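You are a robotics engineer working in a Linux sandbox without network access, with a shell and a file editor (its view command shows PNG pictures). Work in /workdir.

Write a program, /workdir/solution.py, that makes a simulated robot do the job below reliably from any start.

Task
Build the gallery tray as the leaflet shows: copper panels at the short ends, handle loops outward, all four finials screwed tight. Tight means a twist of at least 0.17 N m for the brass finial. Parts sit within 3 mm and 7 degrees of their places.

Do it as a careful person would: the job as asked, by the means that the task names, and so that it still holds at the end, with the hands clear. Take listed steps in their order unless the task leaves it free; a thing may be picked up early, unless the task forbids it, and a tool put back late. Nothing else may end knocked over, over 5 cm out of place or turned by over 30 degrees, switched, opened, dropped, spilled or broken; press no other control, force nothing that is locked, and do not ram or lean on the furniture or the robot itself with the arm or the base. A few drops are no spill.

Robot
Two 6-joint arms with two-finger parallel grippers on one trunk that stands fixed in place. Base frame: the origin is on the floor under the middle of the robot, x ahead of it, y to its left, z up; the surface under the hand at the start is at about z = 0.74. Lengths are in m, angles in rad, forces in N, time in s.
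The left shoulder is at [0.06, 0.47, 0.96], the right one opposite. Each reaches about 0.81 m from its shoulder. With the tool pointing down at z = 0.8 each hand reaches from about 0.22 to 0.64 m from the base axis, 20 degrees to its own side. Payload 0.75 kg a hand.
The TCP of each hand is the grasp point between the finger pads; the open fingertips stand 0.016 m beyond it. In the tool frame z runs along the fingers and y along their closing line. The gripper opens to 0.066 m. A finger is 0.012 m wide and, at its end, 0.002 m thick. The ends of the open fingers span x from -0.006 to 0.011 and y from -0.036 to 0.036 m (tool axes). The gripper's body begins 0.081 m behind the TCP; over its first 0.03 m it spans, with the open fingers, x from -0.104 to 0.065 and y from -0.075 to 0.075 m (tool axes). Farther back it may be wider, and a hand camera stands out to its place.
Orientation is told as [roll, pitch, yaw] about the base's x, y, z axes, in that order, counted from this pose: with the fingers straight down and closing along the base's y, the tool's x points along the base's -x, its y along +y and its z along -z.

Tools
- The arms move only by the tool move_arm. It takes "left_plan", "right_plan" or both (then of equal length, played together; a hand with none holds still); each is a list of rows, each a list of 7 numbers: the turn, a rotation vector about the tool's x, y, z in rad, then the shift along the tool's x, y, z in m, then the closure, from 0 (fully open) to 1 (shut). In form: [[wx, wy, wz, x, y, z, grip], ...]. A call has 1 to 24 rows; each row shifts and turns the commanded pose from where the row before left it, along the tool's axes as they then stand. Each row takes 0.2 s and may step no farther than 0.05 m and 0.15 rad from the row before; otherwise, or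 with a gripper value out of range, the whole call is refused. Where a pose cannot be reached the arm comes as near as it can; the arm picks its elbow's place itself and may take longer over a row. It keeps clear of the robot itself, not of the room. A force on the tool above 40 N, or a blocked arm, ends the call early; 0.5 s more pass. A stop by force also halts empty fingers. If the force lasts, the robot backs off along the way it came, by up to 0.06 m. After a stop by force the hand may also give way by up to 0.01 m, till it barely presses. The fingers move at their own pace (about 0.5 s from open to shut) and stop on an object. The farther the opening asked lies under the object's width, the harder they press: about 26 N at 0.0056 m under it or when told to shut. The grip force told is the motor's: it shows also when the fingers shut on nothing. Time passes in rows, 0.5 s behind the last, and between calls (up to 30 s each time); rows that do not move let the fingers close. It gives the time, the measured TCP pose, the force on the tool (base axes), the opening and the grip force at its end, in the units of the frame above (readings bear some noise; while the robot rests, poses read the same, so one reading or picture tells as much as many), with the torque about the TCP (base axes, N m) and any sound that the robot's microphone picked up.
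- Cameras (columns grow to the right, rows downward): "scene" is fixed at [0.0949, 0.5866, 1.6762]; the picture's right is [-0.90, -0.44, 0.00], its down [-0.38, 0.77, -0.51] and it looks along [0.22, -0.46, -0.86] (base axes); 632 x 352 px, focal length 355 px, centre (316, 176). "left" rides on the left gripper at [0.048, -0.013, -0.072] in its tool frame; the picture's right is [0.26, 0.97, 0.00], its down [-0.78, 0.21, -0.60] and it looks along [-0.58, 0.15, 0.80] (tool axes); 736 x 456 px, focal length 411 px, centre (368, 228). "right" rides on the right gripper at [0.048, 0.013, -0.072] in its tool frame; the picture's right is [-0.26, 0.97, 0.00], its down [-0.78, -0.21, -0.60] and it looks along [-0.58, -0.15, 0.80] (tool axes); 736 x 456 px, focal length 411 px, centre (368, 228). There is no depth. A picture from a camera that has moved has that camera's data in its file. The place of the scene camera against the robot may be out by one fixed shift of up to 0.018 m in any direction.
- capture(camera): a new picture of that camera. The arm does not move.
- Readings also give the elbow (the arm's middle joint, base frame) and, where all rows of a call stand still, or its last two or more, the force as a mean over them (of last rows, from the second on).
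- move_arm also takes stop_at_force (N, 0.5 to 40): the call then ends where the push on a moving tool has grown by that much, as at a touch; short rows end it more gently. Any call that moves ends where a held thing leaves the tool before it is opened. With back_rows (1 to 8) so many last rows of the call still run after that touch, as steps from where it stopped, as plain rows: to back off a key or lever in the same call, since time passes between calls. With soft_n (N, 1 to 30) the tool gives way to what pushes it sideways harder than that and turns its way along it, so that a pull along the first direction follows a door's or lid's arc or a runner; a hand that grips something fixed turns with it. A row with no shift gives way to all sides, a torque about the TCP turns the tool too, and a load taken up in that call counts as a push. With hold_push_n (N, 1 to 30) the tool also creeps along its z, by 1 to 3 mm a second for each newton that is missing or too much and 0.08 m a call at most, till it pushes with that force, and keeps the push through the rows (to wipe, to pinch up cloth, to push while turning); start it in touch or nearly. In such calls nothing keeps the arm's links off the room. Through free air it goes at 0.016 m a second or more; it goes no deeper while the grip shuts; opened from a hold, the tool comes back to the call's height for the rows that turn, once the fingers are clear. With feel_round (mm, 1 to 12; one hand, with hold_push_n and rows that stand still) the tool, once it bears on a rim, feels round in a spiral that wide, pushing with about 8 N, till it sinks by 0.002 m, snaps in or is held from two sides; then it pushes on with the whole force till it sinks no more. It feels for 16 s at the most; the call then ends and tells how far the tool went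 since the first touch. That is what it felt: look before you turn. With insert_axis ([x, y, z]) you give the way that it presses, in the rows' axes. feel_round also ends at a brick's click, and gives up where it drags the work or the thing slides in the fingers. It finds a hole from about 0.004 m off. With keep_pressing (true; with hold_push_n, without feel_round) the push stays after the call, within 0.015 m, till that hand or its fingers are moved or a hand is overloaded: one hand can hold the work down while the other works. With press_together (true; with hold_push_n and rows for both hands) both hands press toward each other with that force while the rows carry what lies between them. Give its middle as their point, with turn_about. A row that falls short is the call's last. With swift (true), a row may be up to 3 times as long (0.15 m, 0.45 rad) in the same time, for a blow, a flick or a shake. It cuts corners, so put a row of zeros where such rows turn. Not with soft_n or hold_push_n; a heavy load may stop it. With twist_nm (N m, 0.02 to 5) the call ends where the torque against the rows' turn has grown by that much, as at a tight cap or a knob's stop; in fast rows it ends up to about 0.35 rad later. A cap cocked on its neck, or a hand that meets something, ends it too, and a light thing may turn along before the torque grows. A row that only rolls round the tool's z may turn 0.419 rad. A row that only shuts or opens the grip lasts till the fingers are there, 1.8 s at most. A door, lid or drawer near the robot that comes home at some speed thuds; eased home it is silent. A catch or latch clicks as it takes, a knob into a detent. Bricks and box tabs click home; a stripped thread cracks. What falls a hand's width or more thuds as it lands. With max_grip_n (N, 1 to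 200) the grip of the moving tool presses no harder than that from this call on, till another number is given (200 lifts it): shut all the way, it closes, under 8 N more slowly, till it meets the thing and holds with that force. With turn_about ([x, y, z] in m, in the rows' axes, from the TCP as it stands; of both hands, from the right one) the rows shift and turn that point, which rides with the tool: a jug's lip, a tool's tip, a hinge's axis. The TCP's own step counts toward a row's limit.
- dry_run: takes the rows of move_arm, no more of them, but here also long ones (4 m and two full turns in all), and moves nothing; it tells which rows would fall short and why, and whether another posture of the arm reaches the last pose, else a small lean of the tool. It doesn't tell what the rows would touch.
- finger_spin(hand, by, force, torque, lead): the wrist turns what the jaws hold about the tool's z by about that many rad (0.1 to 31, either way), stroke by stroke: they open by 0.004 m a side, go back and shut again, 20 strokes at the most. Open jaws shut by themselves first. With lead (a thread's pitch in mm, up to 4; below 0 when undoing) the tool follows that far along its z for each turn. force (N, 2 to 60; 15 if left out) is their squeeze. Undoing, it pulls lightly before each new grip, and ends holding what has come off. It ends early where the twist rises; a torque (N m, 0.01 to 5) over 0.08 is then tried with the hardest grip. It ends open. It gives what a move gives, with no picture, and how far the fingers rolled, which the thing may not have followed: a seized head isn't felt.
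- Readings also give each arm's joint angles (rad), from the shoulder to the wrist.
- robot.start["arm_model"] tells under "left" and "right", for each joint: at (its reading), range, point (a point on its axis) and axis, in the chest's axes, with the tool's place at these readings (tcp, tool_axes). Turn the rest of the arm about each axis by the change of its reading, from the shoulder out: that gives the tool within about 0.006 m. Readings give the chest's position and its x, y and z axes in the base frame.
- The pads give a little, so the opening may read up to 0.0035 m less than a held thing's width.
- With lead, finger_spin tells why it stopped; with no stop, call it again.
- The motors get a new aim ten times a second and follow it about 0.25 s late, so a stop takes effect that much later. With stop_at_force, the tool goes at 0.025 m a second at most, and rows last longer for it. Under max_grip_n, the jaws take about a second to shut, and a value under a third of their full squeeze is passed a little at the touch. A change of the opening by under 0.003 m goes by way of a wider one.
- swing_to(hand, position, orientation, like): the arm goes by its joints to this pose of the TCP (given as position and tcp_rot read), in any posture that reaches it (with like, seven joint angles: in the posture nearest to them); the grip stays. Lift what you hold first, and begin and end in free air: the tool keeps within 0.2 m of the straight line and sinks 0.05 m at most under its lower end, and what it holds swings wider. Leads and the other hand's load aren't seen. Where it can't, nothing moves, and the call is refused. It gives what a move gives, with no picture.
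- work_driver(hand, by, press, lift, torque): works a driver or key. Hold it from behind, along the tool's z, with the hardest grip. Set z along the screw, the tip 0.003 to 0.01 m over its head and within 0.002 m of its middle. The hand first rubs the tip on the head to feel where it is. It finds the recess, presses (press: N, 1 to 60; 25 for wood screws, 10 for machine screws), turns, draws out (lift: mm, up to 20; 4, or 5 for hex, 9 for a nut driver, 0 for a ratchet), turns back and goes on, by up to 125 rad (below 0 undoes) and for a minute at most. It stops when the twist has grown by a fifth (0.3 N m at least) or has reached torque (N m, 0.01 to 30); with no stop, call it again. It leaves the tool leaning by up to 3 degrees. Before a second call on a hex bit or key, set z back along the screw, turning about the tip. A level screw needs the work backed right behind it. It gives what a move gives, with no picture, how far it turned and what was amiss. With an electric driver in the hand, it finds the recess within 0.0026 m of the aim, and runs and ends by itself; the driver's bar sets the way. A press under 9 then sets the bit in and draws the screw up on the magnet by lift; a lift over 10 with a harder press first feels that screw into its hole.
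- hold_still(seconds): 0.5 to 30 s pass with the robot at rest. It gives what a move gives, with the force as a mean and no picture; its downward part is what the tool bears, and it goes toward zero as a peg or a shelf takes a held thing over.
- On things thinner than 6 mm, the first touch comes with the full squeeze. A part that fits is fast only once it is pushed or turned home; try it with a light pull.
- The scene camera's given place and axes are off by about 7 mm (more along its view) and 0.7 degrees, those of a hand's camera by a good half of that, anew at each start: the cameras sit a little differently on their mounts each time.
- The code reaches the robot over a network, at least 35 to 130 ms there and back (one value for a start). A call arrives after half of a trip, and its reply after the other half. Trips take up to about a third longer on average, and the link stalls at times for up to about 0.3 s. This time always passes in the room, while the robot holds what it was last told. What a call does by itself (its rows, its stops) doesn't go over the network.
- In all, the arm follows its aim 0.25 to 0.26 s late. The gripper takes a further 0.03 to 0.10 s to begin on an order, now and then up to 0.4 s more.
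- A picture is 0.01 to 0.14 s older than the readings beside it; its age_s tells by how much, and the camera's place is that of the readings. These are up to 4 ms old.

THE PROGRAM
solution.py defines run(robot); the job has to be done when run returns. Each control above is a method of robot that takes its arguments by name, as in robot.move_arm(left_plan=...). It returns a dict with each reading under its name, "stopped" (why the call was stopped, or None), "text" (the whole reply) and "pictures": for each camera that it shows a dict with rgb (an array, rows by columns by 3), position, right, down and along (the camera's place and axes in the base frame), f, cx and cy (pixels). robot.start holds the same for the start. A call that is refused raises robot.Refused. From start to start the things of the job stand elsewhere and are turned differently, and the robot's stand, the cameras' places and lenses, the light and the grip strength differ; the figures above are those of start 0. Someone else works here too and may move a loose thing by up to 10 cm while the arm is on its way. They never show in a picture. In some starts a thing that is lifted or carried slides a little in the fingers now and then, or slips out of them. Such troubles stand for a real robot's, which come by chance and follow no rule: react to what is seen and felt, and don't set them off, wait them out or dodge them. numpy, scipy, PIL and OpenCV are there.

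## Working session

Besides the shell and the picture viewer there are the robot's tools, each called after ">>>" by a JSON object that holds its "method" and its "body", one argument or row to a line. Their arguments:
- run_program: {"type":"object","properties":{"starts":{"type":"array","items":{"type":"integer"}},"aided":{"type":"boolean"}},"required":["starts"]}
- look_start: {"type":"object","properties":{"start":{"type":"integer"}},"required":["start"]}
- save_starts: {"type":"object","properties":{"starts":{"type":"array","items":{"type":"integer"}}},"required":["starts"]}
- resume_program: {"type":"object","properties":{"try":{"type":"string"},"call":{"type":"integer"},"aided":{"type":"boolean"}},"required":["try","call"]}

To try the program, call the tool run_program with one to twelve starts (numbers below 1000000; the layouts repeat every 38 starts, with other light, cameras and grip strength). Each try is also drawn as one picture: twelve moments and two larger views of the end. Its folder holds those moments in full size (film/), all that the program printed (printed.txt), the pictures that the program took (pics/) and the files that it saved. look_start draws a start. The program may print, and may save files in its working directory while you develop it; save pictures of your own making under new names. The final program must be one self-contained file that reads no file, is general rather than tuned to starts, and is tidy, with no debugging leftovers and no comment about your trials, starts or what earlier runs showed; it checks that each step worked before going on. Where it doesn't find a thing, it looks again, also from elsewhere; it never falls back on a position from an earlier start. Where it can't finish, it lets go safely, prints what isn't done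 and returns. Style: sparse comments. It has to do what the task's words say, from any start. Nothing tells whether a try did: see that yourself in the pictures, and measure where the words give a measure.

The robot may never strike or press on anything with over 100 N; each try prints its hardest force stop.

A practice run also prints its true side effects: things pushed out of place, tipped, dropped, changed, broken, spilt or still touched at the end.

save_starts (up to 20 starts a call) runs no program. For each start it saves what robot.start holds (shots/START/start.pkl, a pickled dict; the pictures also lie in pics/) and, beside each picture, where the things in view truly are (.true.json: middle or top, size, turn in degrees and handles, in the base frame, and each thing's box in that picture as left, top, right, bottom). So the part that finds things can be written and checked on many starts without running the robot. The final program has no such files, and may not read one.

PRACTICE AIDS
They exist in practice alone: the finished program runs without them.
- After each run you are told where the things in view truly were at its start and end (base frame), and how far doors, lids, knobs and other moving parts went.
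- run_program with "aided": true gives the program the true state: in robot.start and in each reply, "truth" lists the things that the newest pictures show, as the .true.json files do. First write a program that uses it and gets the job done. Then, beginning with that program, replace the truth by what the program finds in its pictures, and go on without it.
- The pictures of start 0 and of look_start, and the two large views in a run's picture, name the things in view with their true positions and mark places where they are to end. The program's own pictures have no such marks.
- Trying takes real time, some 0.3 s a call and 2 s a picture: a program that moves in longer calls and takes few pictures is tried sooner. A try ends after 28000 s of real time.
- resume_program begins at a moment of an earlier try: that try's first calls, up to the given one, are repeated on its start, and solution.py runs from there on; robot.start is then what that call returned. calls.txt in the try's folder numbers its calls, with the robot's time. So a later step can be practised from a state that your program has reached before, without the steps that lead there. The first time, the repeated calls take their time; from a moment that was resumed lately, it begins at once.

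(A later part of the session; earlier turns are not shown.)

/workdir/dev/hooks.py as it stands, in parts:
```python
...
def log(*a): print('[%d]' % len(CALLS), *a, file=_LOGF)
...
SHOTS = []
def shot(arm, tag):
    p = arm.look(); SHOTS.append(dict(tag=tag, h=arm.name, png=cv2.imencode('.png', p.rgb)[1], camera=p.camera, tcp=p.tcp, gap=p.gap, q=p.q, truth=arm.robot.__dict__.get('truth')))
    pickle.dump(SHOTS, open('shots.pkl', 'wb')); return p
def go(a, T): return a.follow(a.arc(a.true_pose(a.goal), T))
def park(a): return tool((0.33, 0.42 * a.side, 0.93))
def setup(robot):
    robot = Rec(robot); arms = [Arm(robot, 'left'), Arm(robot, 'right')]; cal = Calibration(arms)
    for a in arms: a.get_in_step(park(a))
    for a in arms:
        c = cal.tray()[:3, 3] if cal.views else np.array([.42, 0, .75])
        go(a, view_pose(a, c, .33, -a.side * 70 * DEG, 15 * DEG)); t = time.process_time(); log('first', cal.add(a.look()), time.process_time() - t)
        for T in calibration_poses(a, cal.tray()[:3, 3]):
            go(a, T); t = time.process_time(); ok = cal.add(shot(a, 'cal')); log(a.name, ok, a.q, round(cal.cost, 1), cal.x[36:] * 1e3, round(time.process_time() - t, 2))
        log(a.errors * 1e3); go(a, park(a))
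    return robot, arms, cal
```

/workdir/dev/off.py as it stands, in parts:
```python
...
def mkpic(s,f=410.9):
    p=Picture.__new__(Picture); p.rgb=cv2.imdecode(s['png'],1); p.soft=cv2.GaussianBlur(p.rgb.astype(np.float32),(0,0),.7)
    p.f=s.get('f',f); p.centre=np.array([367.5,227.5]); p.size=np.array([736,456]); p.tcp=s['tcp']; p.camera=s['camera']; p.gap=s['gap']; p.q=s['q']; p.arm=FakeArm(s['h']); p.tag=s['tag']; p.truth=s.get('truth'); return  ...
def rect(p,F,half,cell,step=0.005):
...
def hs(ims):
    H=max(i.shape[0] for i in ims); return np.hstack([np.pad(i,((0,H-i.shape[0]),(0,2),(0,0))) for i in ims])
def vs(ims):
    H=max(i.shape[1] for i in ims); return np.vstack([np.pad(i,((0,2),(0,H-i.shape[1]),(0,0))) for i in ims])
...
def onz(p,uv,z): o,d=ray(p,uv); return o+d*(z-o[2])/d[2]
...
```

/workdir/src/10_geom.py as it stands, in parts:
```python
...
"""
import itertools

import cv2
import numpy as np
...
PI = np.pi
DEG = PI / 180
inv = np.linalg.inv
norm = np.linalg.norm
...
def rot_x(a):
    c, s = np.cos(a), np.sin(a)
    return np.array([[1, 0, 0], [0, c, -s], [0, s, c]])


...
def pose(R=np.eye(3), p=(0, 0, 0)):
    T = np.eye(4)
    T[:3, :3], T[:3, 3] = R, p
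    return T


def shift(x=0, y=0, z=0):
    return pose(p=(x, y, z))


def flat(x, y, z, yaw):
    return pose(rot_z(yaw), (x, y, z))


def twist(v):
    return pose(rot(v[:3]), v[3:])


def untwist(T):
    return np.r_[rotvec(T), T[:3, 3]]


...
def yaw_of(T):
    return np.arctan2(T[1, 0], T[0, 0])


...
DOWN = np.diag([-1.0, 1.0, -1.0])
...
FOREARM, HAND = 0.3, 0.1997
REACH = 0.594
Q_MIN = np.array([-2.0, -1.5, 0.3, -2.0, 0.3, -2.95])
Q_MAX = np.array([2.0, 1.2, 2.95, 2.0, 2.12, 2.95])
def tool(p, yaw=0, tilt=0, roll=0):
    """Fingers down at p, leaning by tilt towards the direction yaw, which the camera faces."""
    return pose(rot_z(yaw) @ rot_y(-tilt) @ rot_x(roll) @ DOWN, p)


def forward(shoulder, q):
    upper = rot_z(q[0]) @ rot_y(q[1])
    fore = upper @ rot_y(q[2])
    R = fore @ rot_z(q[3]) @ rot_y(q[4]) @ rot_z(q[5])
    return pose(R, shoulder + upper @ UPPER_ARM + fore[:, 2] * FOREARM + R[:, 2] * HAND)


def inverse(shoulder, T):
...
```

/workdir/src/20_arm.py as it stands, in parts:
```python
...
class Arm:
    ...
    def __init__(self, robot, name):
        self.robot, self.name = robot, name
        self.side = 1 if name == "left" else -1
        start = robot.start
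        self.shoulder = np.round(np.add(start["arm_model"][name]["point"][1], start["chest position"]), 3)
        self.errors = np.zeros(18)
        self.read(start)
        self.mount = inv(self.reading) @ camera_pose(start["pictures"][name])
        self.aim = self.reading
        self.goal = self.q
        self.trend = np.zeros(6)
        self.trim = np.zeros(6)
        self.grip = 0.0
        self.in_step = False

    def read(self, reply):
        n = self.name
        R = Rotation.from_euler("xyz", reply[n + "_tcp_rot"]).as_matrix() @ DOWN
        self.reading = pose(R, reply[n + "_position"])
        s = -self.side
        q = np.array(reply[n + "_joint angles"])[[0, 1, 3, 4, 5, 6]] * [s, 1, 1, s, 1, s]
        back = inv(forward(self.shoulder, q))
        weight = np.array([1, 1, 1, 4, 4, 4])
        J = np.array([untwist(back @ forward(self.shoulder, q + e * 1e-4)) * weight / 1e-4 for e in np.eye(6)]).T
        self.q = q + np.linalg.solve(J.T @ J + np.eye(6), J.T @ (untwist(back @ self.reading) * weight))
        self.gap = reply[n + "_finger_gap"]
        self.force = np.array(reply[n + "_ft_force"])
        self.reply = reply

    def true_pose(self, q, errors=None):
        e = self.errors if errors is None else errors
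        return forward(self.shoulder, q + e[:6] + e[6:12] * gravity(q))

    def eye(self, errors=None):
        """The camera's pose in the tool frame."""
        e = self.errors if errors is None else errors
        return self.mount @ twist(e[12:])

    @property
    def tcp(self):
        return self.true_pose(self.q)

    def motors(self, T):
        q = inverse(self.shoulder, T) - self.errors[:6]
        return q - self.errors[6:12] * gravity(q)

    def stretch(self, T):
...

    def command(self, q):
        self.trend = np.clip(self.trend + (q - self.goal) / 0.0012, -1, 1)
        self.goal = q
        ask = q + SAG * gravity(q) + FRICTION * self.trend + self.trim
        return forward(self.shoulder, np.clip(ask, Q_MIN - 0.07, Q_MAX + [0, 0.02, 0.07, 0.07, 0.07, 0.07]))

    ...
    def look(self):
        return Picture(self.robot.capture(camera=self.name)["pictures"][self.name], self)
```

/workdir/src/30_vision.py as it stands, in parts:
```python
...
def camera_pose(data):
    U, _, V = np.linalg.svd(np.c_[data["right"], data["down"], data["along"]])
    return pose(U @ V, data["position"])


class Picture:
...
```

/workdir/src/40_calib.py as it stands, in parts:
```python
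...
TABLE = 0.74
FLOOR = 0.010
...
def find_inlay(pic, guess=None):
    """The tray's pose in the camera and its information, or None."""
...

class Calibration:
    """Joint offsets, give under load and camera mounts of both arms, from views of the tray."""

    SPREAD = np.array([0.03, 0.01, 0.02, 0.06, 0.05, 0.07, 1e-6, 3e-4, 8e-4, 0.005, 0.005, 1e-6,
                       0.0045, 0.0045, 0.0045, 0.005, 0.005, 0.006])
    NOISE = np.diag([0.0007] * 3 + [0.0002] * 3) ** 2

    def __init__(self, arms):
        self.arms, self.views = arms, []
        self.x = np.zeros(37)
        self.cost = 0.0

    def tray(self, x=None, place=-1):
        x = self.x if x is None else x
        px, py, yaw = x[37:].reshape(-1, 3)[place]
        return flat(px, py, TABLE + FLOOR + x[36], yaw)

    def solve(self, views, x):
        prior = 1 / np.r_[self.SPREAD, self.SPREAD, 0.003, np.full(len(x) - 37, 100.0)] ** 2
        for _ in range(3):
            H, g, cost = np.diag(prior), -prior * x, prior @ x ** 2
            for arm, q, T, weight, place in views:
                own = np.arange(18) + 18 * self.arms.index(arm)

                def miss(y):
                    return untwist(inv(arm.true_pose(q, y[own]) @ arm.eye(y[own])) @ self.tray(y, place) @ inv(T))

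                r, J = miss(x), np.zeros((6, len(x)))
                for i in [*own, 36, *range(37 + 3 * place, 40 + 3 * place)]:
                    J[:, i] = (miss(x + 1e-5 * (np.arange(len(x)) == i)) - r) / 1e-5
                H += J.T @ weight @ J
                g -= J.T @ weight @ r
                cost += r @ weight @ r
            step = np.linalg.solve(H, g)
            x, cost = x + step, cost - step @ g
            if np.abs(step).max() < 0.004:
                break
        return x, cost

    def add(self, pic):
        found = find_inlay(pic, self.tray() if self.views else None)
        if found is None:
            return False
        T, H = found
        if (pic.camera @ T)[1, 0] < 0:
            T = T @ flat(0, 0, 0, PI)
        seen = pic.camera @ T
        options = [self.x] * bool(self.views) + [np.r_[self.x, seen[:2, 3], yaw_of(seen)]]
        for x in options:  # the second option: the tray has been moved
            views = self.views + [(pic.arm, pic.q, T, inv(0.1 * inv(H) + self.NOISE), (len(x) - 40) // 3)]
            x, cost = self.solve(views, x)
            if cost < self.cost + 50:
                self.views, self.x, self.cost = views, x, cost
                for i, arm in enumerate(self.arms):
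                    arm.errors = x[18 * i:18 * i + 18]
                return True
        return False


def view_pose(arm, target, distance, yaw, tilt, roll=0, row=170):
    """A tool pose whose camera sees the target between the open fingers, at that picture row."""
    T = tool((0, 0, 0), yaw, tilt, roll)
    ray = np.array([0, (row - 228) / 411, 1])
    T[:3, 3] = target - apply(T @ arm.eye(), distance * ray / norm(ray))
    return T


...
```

View /workdir/tmp/a.png

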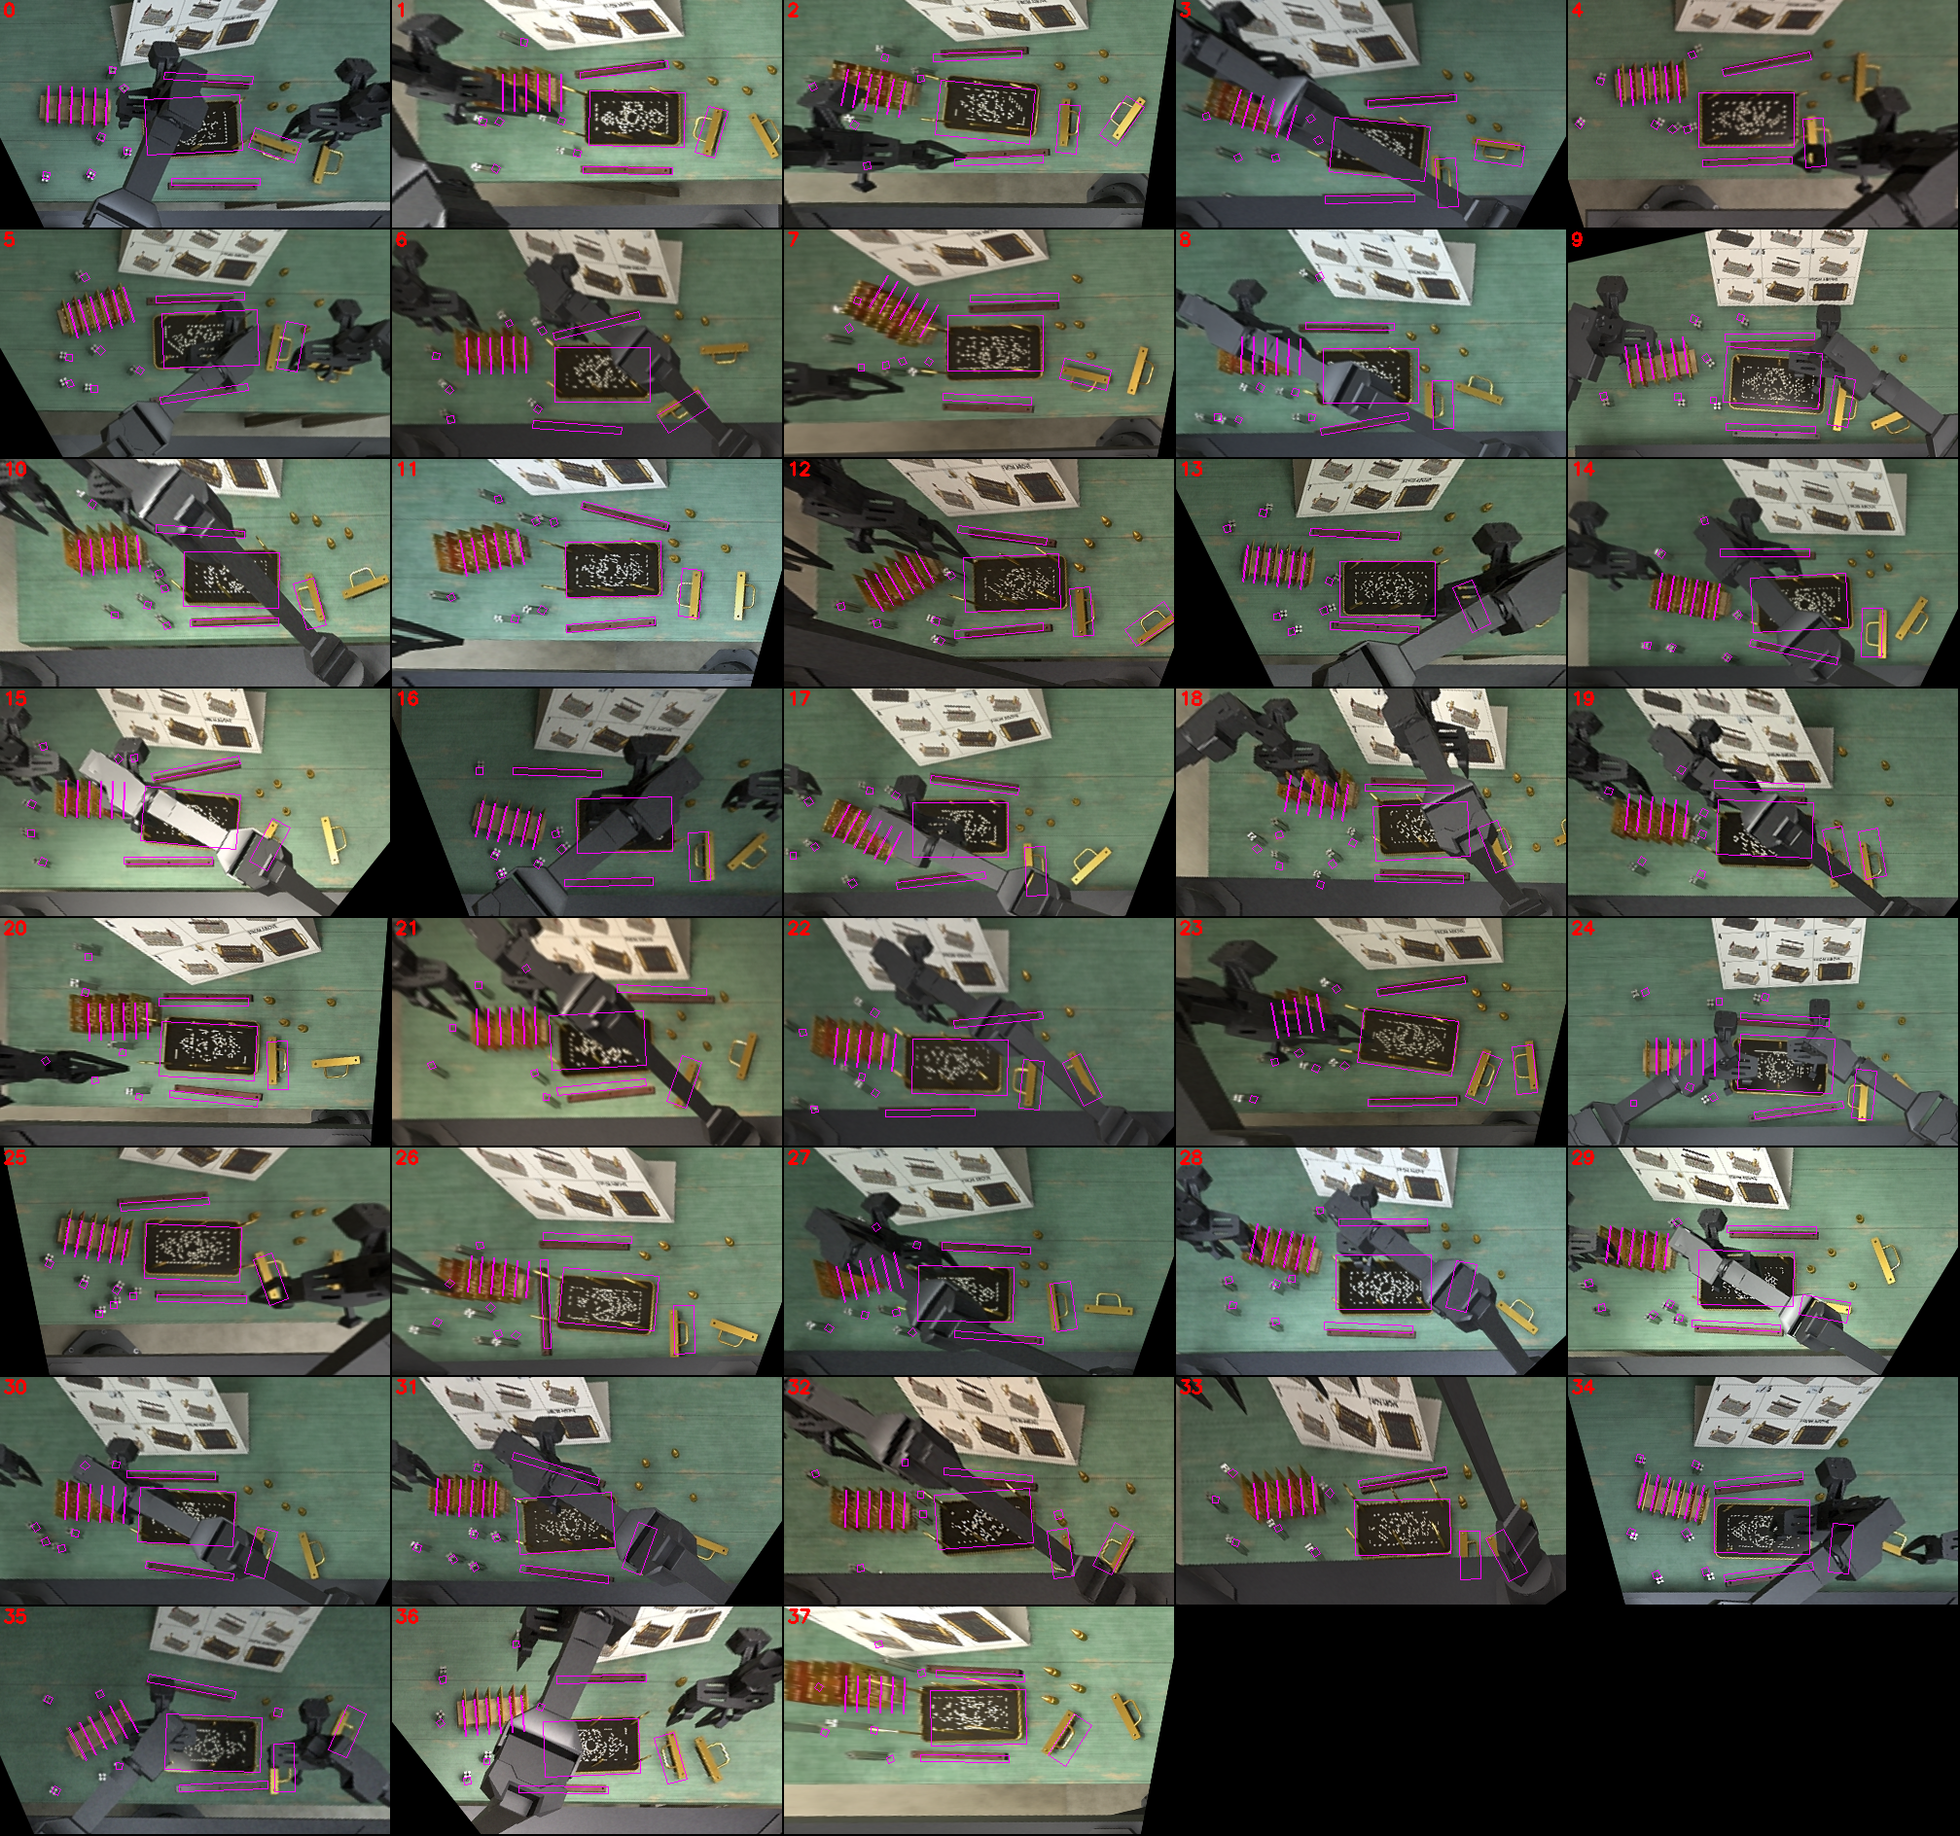

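```bash
cd /workdir; export OMP_NUM_THREADS=1; grep -ho '"name": "[^"]*"' -r shots --include=*.true.json | sort | uniq -c; cat > tmp/m7.py <<'E'
exec(open('dev/off.py').read())
S=[mkpic(s) for s in pickle.load(open('runs/008_start0/shots.pkl','rb'))]
def side(p,c,half,cell,step):
    d=c-p.camera[:3,3];d[2]=0;d/=norm(d);x=np.cross(d,[0,0,1]);return rect(p,pose(np.c_[x,[0,0,-1],np.cross(x,[0,0,-1])],c),half,cell,step)
P=flat(.491,.323,.7715,-3*DEG)@pose(rot_x(-PI/2),(0,-.0015,0))
a=rect(S[20],P,(.06,.024),.0001,.004)
Ph=S[30].tcp@pose(rot_x(PI/2),(0,-.0015,.017))
b=rect(S[30],Ph,(.06,.024),.0001,.004)
c=side(S[38],onz(S[38],(1018-736,434),.768)-[0,0,.014],(.016,.022),.0001,.004)
d=side(S[35],onz(S[35],(252,1246-912),.768)-[0,0,.014],(.016,.022),.0001,.004)
e=side(S[43],onz(S[43],(350,1139-912),.768)-[0,0,.014],(.016,.04),.0001,.004)
cv2.imwrite('tmp/a.png',hs([vs([a,b]),vs([c,d]),e]))
s=pickle.load(open('shots/0/start.pkl','rb'))['pictures']['scene'];p=Picture.__new__(Picture);p.f=s['f'];p.centre=np.array([s['cx'],s['cy']])-.5;p.camera=camera_pose(s)
for z in(.80,.833,.86):print([onz(p,u,z)*1e3 for u in((441,38),(291,350))])
for z in(.80,.833,.86):print([onz(S[i],u,z)*1e3 for i,u in((37,(509,0)),(37,(510,60)))])
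E
rm tmp/a.png;python3 tmp/m7.py
```

```text
      6 "name": "brass finial"
    453 "name": "brass panel"
    228 "name": "copper panel"
    663 "name": "grooved post"
    141 "name": "loop handle"
    114 "name": "oblong tray"
    219 "name": "wooden rail"
[array([ 164.03, -629.18,  800.  ]), array([175.67, 544.86, 800.  ])]
[array([ 161.42, -583.39,  833.  ]), array([172.63, 546.43, 833.  ])]
[array([ 159.29, -545.92,  860.  ]), array([170.14, 547.72, 860.  ])]
[array([ 231.13, -166.91,  800.  ]), array([ 231.44, -158.94,  800.  ])]
[array([ 239.88, -173.87,  833.  ]), array([ 240.02, -170.08,  833.  ])]
[array([ 247.03, -179.57,  860.  ]), array([ 247.05, -179.19,  860.  ])]
```

View /workdir/tmp/a.png

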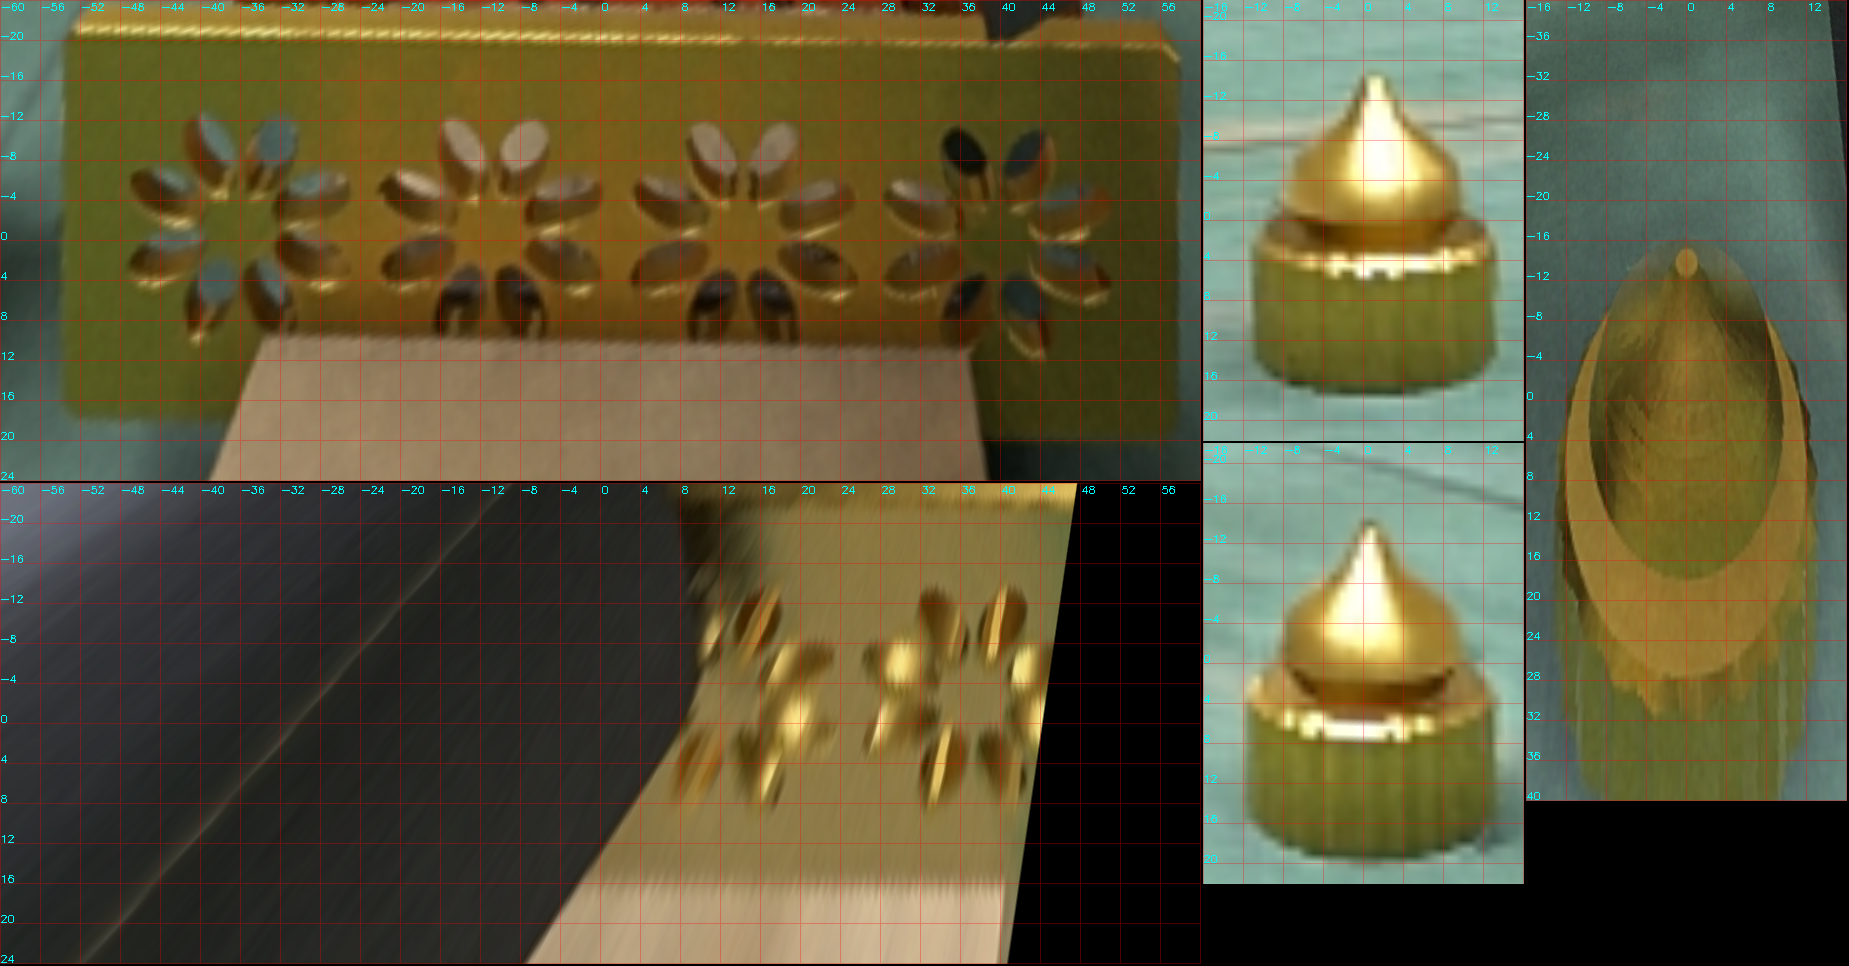

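View /workdir/runs/009_start6/film.png

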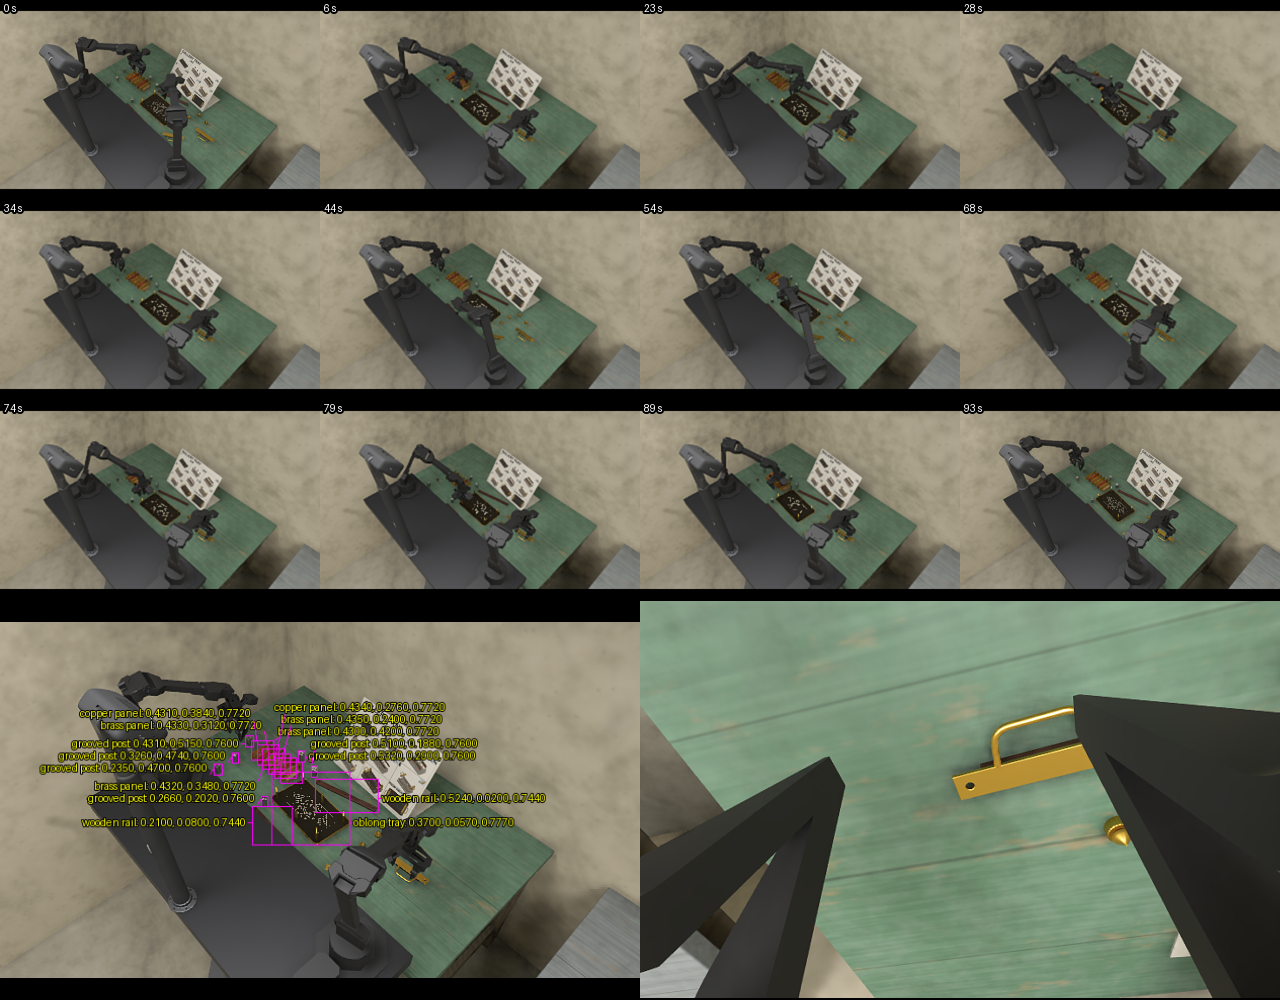

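```bash
cd /workdir; export OMP_NUM_THREADS=1; python3 - <<'E'
s=open('src/10_geom.py').read()
s=s.replace("import itertools\n","import itertools\nimport time\n")
open('src/10_geom.py','w').write(s)
s=open('src/20_arm.py').read()
a=s.index("        self.errors = np.zeros(18)");b=s.index("    def command(self, q):")
s=s[:a]+'''        self.read(start)
        self.mount = inv(self.reading) @ camera_pose(start["pictures"][name])
        self.calibrate(np.zeros(18))
        self.aim = self.reading
        self.goal = self.q
        self.trend = np.zeros(6)
        self.trim = np.zeros(6)
        self.grip = 0.0
        self.in_step = False

    def calibrate(self, errors):
        """Takes six joint offsets, the twist of the arm's foot and the twist of its camera."""
        self.offsets = errors[:6]
        self.foot = shift(*self.shoulder) @ twist(errors[6:12]) @ shift(*-self.shoulder)
        self.to_foot = inv(self.foot)
        self.eye = self.mount @ twist(errors[12:])

    def read(self, reply):
        n = self.name
        R = Rotation.from_euler("xyz", reply[n + "_tcp_rot"]).as_matrix() @ DOWN
        self.reading = pose(R, reply[n + "_position"])
        self.q = inverse(self.shoulder, self.reading)
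        self.gap = reply[n + "_finger_gap"]
        self.force = np.array(reply[n + "_ft_force"])
        self.reply = reply

    def true_pose(self, q):
        return self.foot @ forward(self.shoulder, q + self.offsets)

    @property
    def tcp(self):
        return self.true_pose(self.q)

    def motors(self, T):
        return inverse(self.shoulder, self.to_foot @ T) - self.offsets

    def stretch(self, T):
        return norm((self.to_foot @ T)[:3] @ [0, 0, -HAND, 1] - self.shoulder)

    def reaches(self, T, spare=0.0):
        if not 0.13 < self.stretch(T) < REACH - spare:
            return False
        q = self.motors(T)
        return bool((q > Q_MIN).all() and (q < Q_MAX).all())

'''+s[b:]
s=s.replace('''        return Picture(self.robot.capture(camera=self.name)["pictures"][self.name], self)''','''        time.sleep(0.35)  # lets the arm come to rest
        data = self.robot.capture(camera=self.name)["pictures"][self.name]
        self.reading = camera_pose(data) @ inv(self.mount)
        self.q = inverse(self.shoulder, self.reading)
        return Picture(data, self)''')
open('src/20_arm.py','w').write(s)
s=open('src/30_vision.py').read()
s=s.replace("arm.eye()","arm.eye")
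open('src/30_vision.py','w').write(s)
s=open('src/40_calib.py').read()
a=s.index("class Calibration");b=s.index("def view_pose")
s=s[:a]+'''class Calibration:
    """Joint offsets, feet and camera mounts of both arms, from views of the tray."""

    SPREAD = np.array([0.03, 0.012, 0.025, 0.06, 0.05, 0.07] + [0.007, 0.007, 1e-5] + [0.004] * 3
                      + [0.0045] * 3 + [0.005] * 3)
    NOISE = np.diag([0.0007] * 3 + [0.0002] * 3) ** 2

    def __init__(self, arms):
        self.arms, self.views = arms, []
        self.x = np.zeros(36)
        self.cost = 0.0

    def tray(self, x=None, place=-1):
        px, py, yaw = (self.x if x is None else x)[36:].reshape(-1, 3)[place]
        return flat(px, py, TABLE + FLOOR, yaw)

    def solve(self, views, x):
        prior = 1 / np.r_[self.SPREAD, self.SPREAD, np.full(len(x) - 36, 100.0)] ** 2
        for _ in range(4):
            H, g, cost = np.diag(prior), -prior * x, prior @ x ** 2
            for arm, q, T, weight, place in views:
                own = np.arange(18) + 18 * self.arms.index(arm)

                def miss(y):
                    arm.calibrate(y[own])
                    return untwist(inv(arm.true_pose(q) @ arm.eye) @ self.tray(y, place) @ inv(T))

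                r, J = miss(x), np.zeros((6, len(x)))
                for i in [*own, *range(36 + 3 * place, 39 + 3 * place)]:
                    J[:, i] = (miss(x + 1e-5 * (np.arange(len(x)) == i)) - r) / 1e-5
                H += J.T @ weight @ J
                g -= J.T @ weight @ r
                cost += r @ weight @ r
            step = np.linalg.solve(H, g)
            x, cost = x + step, cost - step @ g
            if np.abs(step).max() < 0.002:
                break
        return x, cost

    def add(self, pic):
        found = find_inlay(pic, self.tray() if self.views else None)
        if found is None:
            return False
        T, H = found
        if (pic.camera @ T)[1, 0] < 0:
            T = T @ flat(0, 0, 0, PI)
        seen, count = pic.camera @ T, len(self.views)
        options = [self.x] * bool(self.views) + [np.r_[self.x, seen[:2, 3], yaw_of(seen)]]
        for x in options:  # the second option: the tray has been moved
            views = self.views + [(pic.arm, pic.q, T, inv(0.1 * inv(H) + self.NOISE), (len(x) - 39) // 3)]
            x, cost = self.solve(views, x)
            if cost < self.cost + 50:
                self.views, self.x, self.cost = views, x, cost
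                break
        for i, arm in enumerate(self.arms):
            arm.calibrate(self.x[18 * i:18 * i + 18])
        return len(self.views) > count


'''+s[b:].replace("arm.eye()","arm.eye")
open('src/40_calib.py','w').write(s)
s=open('dev/hooks.py').read()
s=s.replace("log(a.errors * 1e3)","log(cal.x[:36].reshape(2,18) * 1e3)")
s=s.replace("    pickle.dump(SHOTS, open('shots.pkl', 'wb')); return p","    pickle.dump(SHOTS, open('shots.pkl', 'wb')); return p")
open('dev/hooks.py','w').write(s)
E
cat > dev/e8.py <<'E'
def run(robot):
    robot,(L,R),cal=setup(robot);W=cal.tray();pickle.dump((W,cal.x,L.mount,R.mount),open('cal.pkl','wb'))
    pickle.dump(robot.capture(camera='scene'),open('scene.pkl','wb'))
    for a in (L,R):
        for x,y in ((.26,.05),(.27,.28),(.29,.5),(.45,.5),(.45,.28),(.58,.05),(.6,.28),(.6,.48)):
            c=np.array([x+W[0,3]-.43,y*a.side+W[1,3],.76]);h=np.arctan2(*(c-a.shoulder)[1::-1]);o=[]
            for t in range(-20,31,10):
                T=view_pose(a,c,.29,h,t*DEG,row=130)
                if a.reaches(T,.01) and T[2,3]>.88 and .2<T[0,3]<W[0,3]+.08:o.append((abs(t),T))
            if o: go(a,min(o,key=lambda v:v[0])[1]);shot(a,'survey')
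        go(a,park(a))
    a=R;go(a,tool((.26,-.05,.88),PI/2))
    for x in (.25,.23,.22,.21,.2):
        for roll in (0,8):
            T=tool((x,-.05,.757),PI/2,0,roll*DEG);A=shift(z=.1)@T;P=[a.aim,A]+[shift(z=z)@T for z in(.05,.03,.02,.015,.01,.005,0,-.005,-.01)]
            r=robot.dry_run(right_plan=[[*untwist(inv(p)@q).tolist(),.5] for p,q in zip(P,P[1:])]);log(x,roll,r['text'][:330])
E
cat src/[1-4]*.py dev/hooks.py dev/e8.py > solution.py; python3 -c "exec(open('dev/off.py').read());print(tool((0,0,0),PI/2,0,8*DEG))"
```

```text
[[-0.   -0.99 -0.14  0.  ]
 [-1.    0.    0.    0.  ]
 [ 0.    0.14 -0.99  0.  ]
 [ 0.    0.    0.    1.  ]]
```

>>> {"method": "run_program", "body": {
  "starts": [39,40,46,63,64,75],
  "aided": true
}}

```text
start 39: the program ran to its end; ended at 115 s after 86 calls; force stops 0; side effects: none; picture: runs/011_start39/film.png
truly, at the start (base frame, m): oblong tray middle [0.454, -0.104, 0.777], turned -91.0 degrees; grooved post middle [0.448, 0.128, 0.76], turned -115.0 degrees; grooved post middle [0.691, 0.244, 0.76], turned 83.0 degrees; grooved post middle [0.301, 0.331, 0.76], turned 147.0 degrees; grooved post middle [0.446, 0.32, 0.76], turned -121.0 degrees; grooved post middle [0.446, 0.371, 0.76], turned -10.0 degrees; grooved post middle [0.348, 0.08, 0.76], turned 78.0 degrees; brass panel middle [0.535, 0.31, 0.772], turned 0.0 degrees; brass panel middle [0.535, 0.238, 0.772], turned 0.0 degrees; brass panel middle [0.535, 0.202, 0.772], turned 0.0 degrees; brass panel middle [0.535, 0.13, 0.772], turned 0.0 degrees; copper panel middle [0.535, 0.274, 0.772], turned 0.0 degrees; copper panel middle [0.535, 0.166, 0.772], turned 0.0 degrees; wooden rail middle [0.295, -0.076, 0.744], turned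 -91.0 degrees; wooden rail middle [0.605, -0.065, 0.744], turned -83.0 degrees; loop handle middle [0.414, -0.334, 0.752], turned 74.0 degrees
truly, at the end (base frame, m): oblong tray middle [0.454, -0.104, 0.777], turned -91.0 degrees; grooved post middle [0.448, 0.128, 0.76], turned -115.0 degrees; grooved post middle [0.691, 0.244, 0.76], turned 83.0 degrees; grooved post middle [0.301, 0.331, 0.76], turned 147.0 degrees; grooved post middle [0.446, 0.32, 0.76], turned -121.0 degrees; grooved post middle [0.446, 0.371, 0.76], turned -10.0 degrees; grooved post middle [0.348, 0.08, 0.76], turned 78.0 degrees; brass panel middle [0.535, 0.31, 0.772], turned 0.0 degrees; brass panel middle [0.535, 0.238, 0.772], turned 0.0 degrees; brass panel middle [0.535, 0.202, 0.772], turned 0.0 degrees; brass panel middle [0.535, 0.13, 0.772], turned 0.0 degrees; copper panel middle [0.535, 0.274, 0.772], turned 0.0 degrees; copper panel middle [0.535, 0.166, 0.772], turned 0.0 degrees; wooden rail middle [0.295, -0.076, 0.744], turned -91.0 degrees; wooden rail middle [0.605, -0.065, 0.744], turned -83.0 degrees; loop handle middle [0.414, -0.334, 0.752], turned 74.0 degrees

start 40: the program ran to its end; ended at 113 s after 86 calls; force stops 0; side effects: none; picture: runs/011_start40/film.png
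truly, at the start (base frame, m): oblong tray middle [0.476, 0.031, 0.777], turned -96.0 degrees; grooved post middle [0.314, 0.216, 0.76], turned -100.0 degrees; grooved post middle [0.31, 0.395, 0.76], turned -85.0 degrees; grooved post middle [0.554, 0.561, 0.76], turned -64.0 degrees; grooved post middle [0.579, 0.229, 0.76], turned 6.0 degrees; grooved post middle [0.644, 0.34, 0.76], turned 167.0 degrees; grooved post middle [0.436, 0.434, 0.76], turned 151.0 degrees; brass panel middle [0.551, 0.464, 0.772], turned -11.0 degrees; brass panel middle [0.537, 0.393, 0.772], turned -11.0 degrees; brass panel middle [0.53, 0.358, 0.772], turned -11.0 degrees; brass panel middle [0.516, 0.288, 0.772], turned -11.0 degrees; copper panel middle [0.544, 0.429, 0.772], turned -11.0 degrees; copper panel middle [0.523, 0.323, 0.772], turned -11.0 degrees; wooden rail middle [0.326, -0.011, 0.744], turned -88.0 degrees; wooden rail middle [0.648, 0.054, 0.744], turned -88.0 degrees; loop handle middle [0.423, -0.224, 0.752], turned -94.0 degrees
truly, at the end (base frame, m): oblong tray middle [0.476, 0.031, 0.777], turned -96.0 degrees; grooved post middle [0.314, 0.216, 0.76], turned -100.0 degrees; grooved post middle [0.31, 0.395, 0.76], turned -85.0 degrees; grooved post middle [0.554, 0.561, 0.76], turned -64.0 degrees; grooved post middle [0.579, 0.229, 0.76], turned 6.0 degrees; grooved post middle [0.644, 0.34, 0.76], turned 167.0 degrees; grooved post middle [0.436, 0.434, 0.76], turned 151.0 degrees; brass panel middle [0.551, 0.464, 0.772], turned -11.0 degrees; brass panel middle [0.537, 0.393, 0.772], turned -11.0 degrees; brass panel middle [0.53, 0.358, 0.772], turned -11.0 degrees; brass panel middle [0.516, 0.288, 0.772], turned -11.0 degrees; copper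 panel middle [0.544, 0.429, 0.772], turned -11.0 degrees; copper panel middle [0.523, 0.323, 0.772], turned -11.0 degrees; wooden rail middle [0.326, -0.011, 0.744], turned -88.0 degrees; wooden rail middle [0.648, 0.054, 0.744], turned -88.0 degrees; loop handle middle [0.423, -0.224, 0.752], turned -94.0 degrees

start 46: the program ran to its end; ended at 116 s after 83 calls; force stops 0; side effects: none; picture: runs/011_start46/film.png
truly, at the start (base frame, m): oblong tray middle [0.37, 0.05, 0.777], turned -90.0 degrees; grooved post middle [0.676, 0.207, 0.76], turned 30.0 degrees; grooved post middle [0.334, 0.39, 0.76], turned -120.0 degrees; grooved post middle [0.235, 0.458, 0.76], turned -27.0 degrees; grooved post middle [0.32, 0.283, 0.76], turned 80.0 degrees; grooved post middle [0.242, 0.232, 0.76], turned -94.0 degrees; grooved post middle [0.243, 0.522, 0.76], turned 2.0 degrees; brass panel middle [0.434, 0.448, 0.772], turned -2.0 degrees; brass panel middle [0.431, 0.376, 0.772], turned -2.0 degrees; brass panel middle [0.43, 0.34, 0.772], turned -2.0 degrees; brass panel middle [0.428, 0.269, 0.772], turned -2.0 degrees; copper panel middle [0.433, 0.412, 0.772], turned -2.0 degrees; copper panel middle [0.429, 0.304, 0.772], turned -2.0 degrees; wooden rail middle [0.222, 0.069, 0.744], turned -80.0 degrees; wooden rail middle [0.523, 0.115, 0.744], turned 89.0 degrees; loop handle middle [0.281, -0.171, 0.752], turned -89.0 degrees
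truly, at the end (base frame, m): oblong tray middle [0.37, 0.05, 0.777], turned -90.0 degrees; grooved post middle [0.676, 0.207, 0.76], turned 30.0 degrees; grooved post middle [0.334, 0.39, 0.76], turned -120.0 degrees; grooved post middle [0.235, 0.458, 0.76], turned -27.0 degrees; grooved post middle [0.32, 0.283, 0.76], turned 80.0 degrees; grooved post middle [0.242, 0.232, 0.76], turned -94.0 degrees; grooved post middle [0.243, 0.522, 0.76], turned 2.0 degrees; brass panel middle [0.434, 0.448, 0.772], turned -2.0 degrees; brass panel middle [0.431, 0.376, 0.772], turned -2.0 degrees; brass panel middle [0.43, 0.34, 0.772], turned -2.0 degrees; brass panel middle [0.428, 0.269, 0.772], turned -2.0 degrees; copper panel middle [0.433, 0.412, 0.772], turned -2.0 degrees; copper panel middle [0.429, 0.304, 0.772], turned -2.0 degrees; wooden rail middle [0.222, 0.069, 0.744], turned -80.0 degrees; wooden rail middle [0.523, 0.115, 0.744], turned 89.0 degrees; loop handle middle [0.281, -0.171, 0.752], turned -89.0 degrees

start 63: the program crashed; ended at 7 s after 4 calls; force stops 0; side effects: none; picture: runs/011_start63/film.png
truly, at the start (base frame, m): oblong tray middle [0.496, 0.055, 0.777], turned -92.0 degrees; grooved post middle [0.381, 0.292, 0.76], turned 58.0 degrees; grooved post middle [0.336, 0.301, 0.76], turned -89.0 degrees; grooved post middle [0.462, 0.499, 0.76], turned -116.0 degrees; grooved post middle [0.309, 0.346, 0.76], turned 91.0 degrees; grooved post middle [0.363, 0.24, 0.76], turned 90.0 degrees; grooved post middle [0.399, 0.394, 0.76], turned 156.0 degrees; brass panel middle [0.547, 0.445, 0.772], turned -10.0 degrees; brass panel middle [0.534, 0.374, 0.772], turned -10.0 degrees; brass panel middle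 [0.527, 0.339, 0.772], turned -10.0 degrees; brass panel middle [0.514, 0.268, 0.772], turned -10.0 degrees; copper panel middle [0.54, 0.41, 0.772], turned -10.0 degrees; copper panel middle [0.52, 0.303, 0.772], turned -10.0 degrees; wooden rail middle [0.354, 0.029, 0.744], turned -91.0 degrees; wooden rail middle [0.647, 0.143, 0.744], turned -86.0 degrees; loop handle middle [0.415, -0.184, 0.752], turned -70.0 degrees
truly, at the end (base frame, m): oblong tray middle [0.496, 0.055, 0.777], turned -92.0 degrees; grooved post middle [0.381, 0.292, 0.76], turned 58.0 degrees; grooved post middle [0.336, 0.301, 0.76], turned -89.0 degrees; grooved post middle [0.462, 0.499, 0.76], turned -116.0 degrees; grooved post middle [0.309, 0.346, 0.76], turned 91.0 degrees; grooved post middle [0.363, 0.24, 0.76], turned 90.0 degrees; grooved post middle [0.399, 0.394, 0.76], turned 156.0 degrees; brass panel middle [0.547, 0.445, 0.772], turned -10.0 degrees; brass panel middle [0.514, 0.268, 0.772], turned -10.0 degrees; copper panel middle [0.54, 0.41, 0.772], turned -10.0 degrees; wooden rail middle [0.354, 0.029, 0.744], turned -91.0 degrees; wooden rail middle [0.647, 0.143, 0.744], turned -86.0 degrees; loop handle middle [0.415, -0.184, 0.752], turned -70.0 degrees; loop handle middle [0.408, -0.362, 0.752], turned 90.0 degrees; brass finial middle [0.59, -0.134, 0.754], turned -163.0 degrees; brass finial middle [0.595, -0.265, 0.754], turned 32.0 degrees
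Traceback (most recent call last):
  File "solution.py", line 555, in run
    robot,(L,R),cal=setup(robot);W=cal.tray();pickle.dump((W,cal.x,L.mount,R.mount),open('cal.pkl','wb'))
                    ~~~~~^^^^^^^
  File "solution.py", line 550, in setup
    for T in calibration_poses(a, cal.tray()[:3, 3]):
                                  ~~~~~~~~^^
  File "solution.py", line 449, in tray
    px, py, yaw = (self.x if x is None else x)[36:].reshape(-1, 3)[place]
                  ~~~~~~~~~~~~~~~~~~~~~~~~~~~~~~~~~~~~~~~~~~~~~~~~^^^^^^^
IndexError: index -1 is out of bounds for axis 0 with size 0

start 64: the program ran to its end; ended at 106 s after 79 calls; force stops 0; side effects: none; picture: runs/011_start64/film.png
truly, at the start (base frame, m): oblong tray middle [0.354, -0.018, 0.777], turned -95.0 degrees; grooved post middle [0.328, 0.347, 0.76], turned -129.0 degrees; grooved post middle [0.282, 0.512, 0.76], turned 152.0 degrees; grooved post middle [0.246, 0.324, 0.76], turned -160.0 degrees; grooved post middle [0.519, 0.38, 0.76], turned -82.0 degrees; grooved post middle [0.242, 0.269, 0.76], turned -42.0 degrees; grooved post middle [0.402, 0.473, 0.76], turned -130.0 degrees; brass panel middle [0.432, 0.412, 0.772], turned -6.0 degrees; brass panel middle [0.424, 0.341, 0.772], turned -6.0 degrees; brass panel middle [0.421, 0.305, 0.772], turned -6.0 degrees; brass panel middle [0.414, 0.233, 0.772], turned -6.0 degrees; copper panel middle [0.428, 0.377, 0.772], turned -6.0 degrees; copper panel middle [0.417, 0.269, 0.772], turned -6.0 degrees; wooden rail middle [0.339, 0.177, 0.744], turned -178.0 degrees; wooden rail middle [0.542, 0.049, 0.744], turned -92.0 degrees; loop handle middle [0.26, -0.25, 0.752], turned -89.0 degrees
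truly, at the end (base frame, m): oblong tray middle [0.354, -0.018, 0.777], turned -95.0 degrees; grooved post middle [0.328, 0.347, 0.76], turned -129.0 degrees; grooved post middle [0.282, 0.512, 0.76], turned 152.0 degrees; grooved post middle [0.246, 0.324, 0.76], turned -160.0 degrees; grooved post middle [0.519, 0.38, 0.76], turned -82.0 degrees; grooved post middle [0.242, 0.269, 0.76], turned -42.0 degrees; grooved post middle [0.402, 0.473, 0.76], turned -130.0 degrees; brass panel middle [0.432, 0.412, 0.772], turned -6.0 degrees; brass panel middle [0.424, 0.341, 0.772], turned -6.0 degrees; brass panel middle [0.421, 0.305, 0.772], turned -6.0 degrees; brass panel middle [0.414, 0.233, 0.772], turned -6.0 degrees; copper panel middle [0.428, 0.377, 0.772], turned -6.0 degrees; copper panel middle [0.417, 0.269, 0.772], turned -6.0 degrees; wooden rail middle [0.339, 0.177, 0.744], turned -178.0 degrees; wooden rail middle [0.542, 0.049, 0.744], turned -92.0 degrees; loop handle middle [0.26, -0.25, 0.752], turned -89.0 degrees

start 75: the program ran to its end; ended at 117 s after 86 calls; force stops 0; side effects: none; picture: runs/011_start75/film.png
truly, at the start (base frame, m): oblong tray middle [0.479, 0.051, 0.777], turned -89.0 degrees; grooved post middle [0.439, 0.373, 0.76], turned -5.0 degrees; grooved post middle [0.704, 0.359, 0.76], turned 99.0 degrees; grooved post middle [0.573, 0.544, 0.76], turned -130.0 degrees; grooved post middle [0.35, 0.323, 0.76], turned 24.0 degrees; grooved post middle [0.432, 0.526, 0.76], turned -112.0 degrees; grooved post middle [0.616, 0.227, 0.76], turned 3.0 degrees; brass panel middle [0.552, 0.461, 0.772], turned -2.0 degrees; brass panel middle [0.55, 0.389, 0.772], turned -2.0 degrees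; brass panel middle [0.549, 0.353, 0.772], turned -2.0 degrees; brass panel middle [0.546, 0.281, 0.772], turned -2.0 degrees; copper panel middle [0.551, 0.425, 0.772], turned -2.0 degrees; copper panel middle [0.548, 0.317, 0.772], turned -2.0 degrees; wooden rail middle [0.352, 0.093, 0.744], turned 89.0 degrees; wooden rail middle [0.607, 0.046, 0.744], turned -93.0 degrees; loop handle middle [0.409, -0.23, 0.752], turned -123.0 degrees
truly, at the end (base frame, m): oblong tray middle [0.479, 0.051, 0.777], turned -89.0 degrees; grooved post middle [0.439, 0.373, 0.76], turned -5.0 degrees; grooved post middle [0.704, 0.359, 0.76], turned 99.0 degrees; grooved post middle [0.573, 0.544, 0.76], turned -130.0 degrees; grooved post middle [0.35, 0.323, 0.76], turned 24.0 degrees; grooved post middle [0.432, 0.526, 0.76], turned -112.0 degrees; grooved post middle [0.616, 0.227, 0.76], turned 3.0 degrees; brass panel middle [0.552, 0.461, 0.772], turned -2.0 degrees; brass panel middle [0.55, 0.389, 0.772], turned -2.0 degrees; brass panel middle [0.549, 0.353, 0.772], turned -2.0 degrees; brass panel middle [0.546, 0.281, 0.772], turned -2.0 degrees; copper panel middle [0.551, 0.425, 0.772], turned -2.0 degrees; copper panel middle [0.548, 0.317, 0.772], turned -2.0 degrees; wooden rail middle [0.352, 0.093, 0.744], turned 89.0 degrees; wooden rail middle [0.607, 0.046, 0.744], turned -93.0 degrees; loop handle middle [0.409, -0.23, 0.752], turned -123.0 degrees
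```

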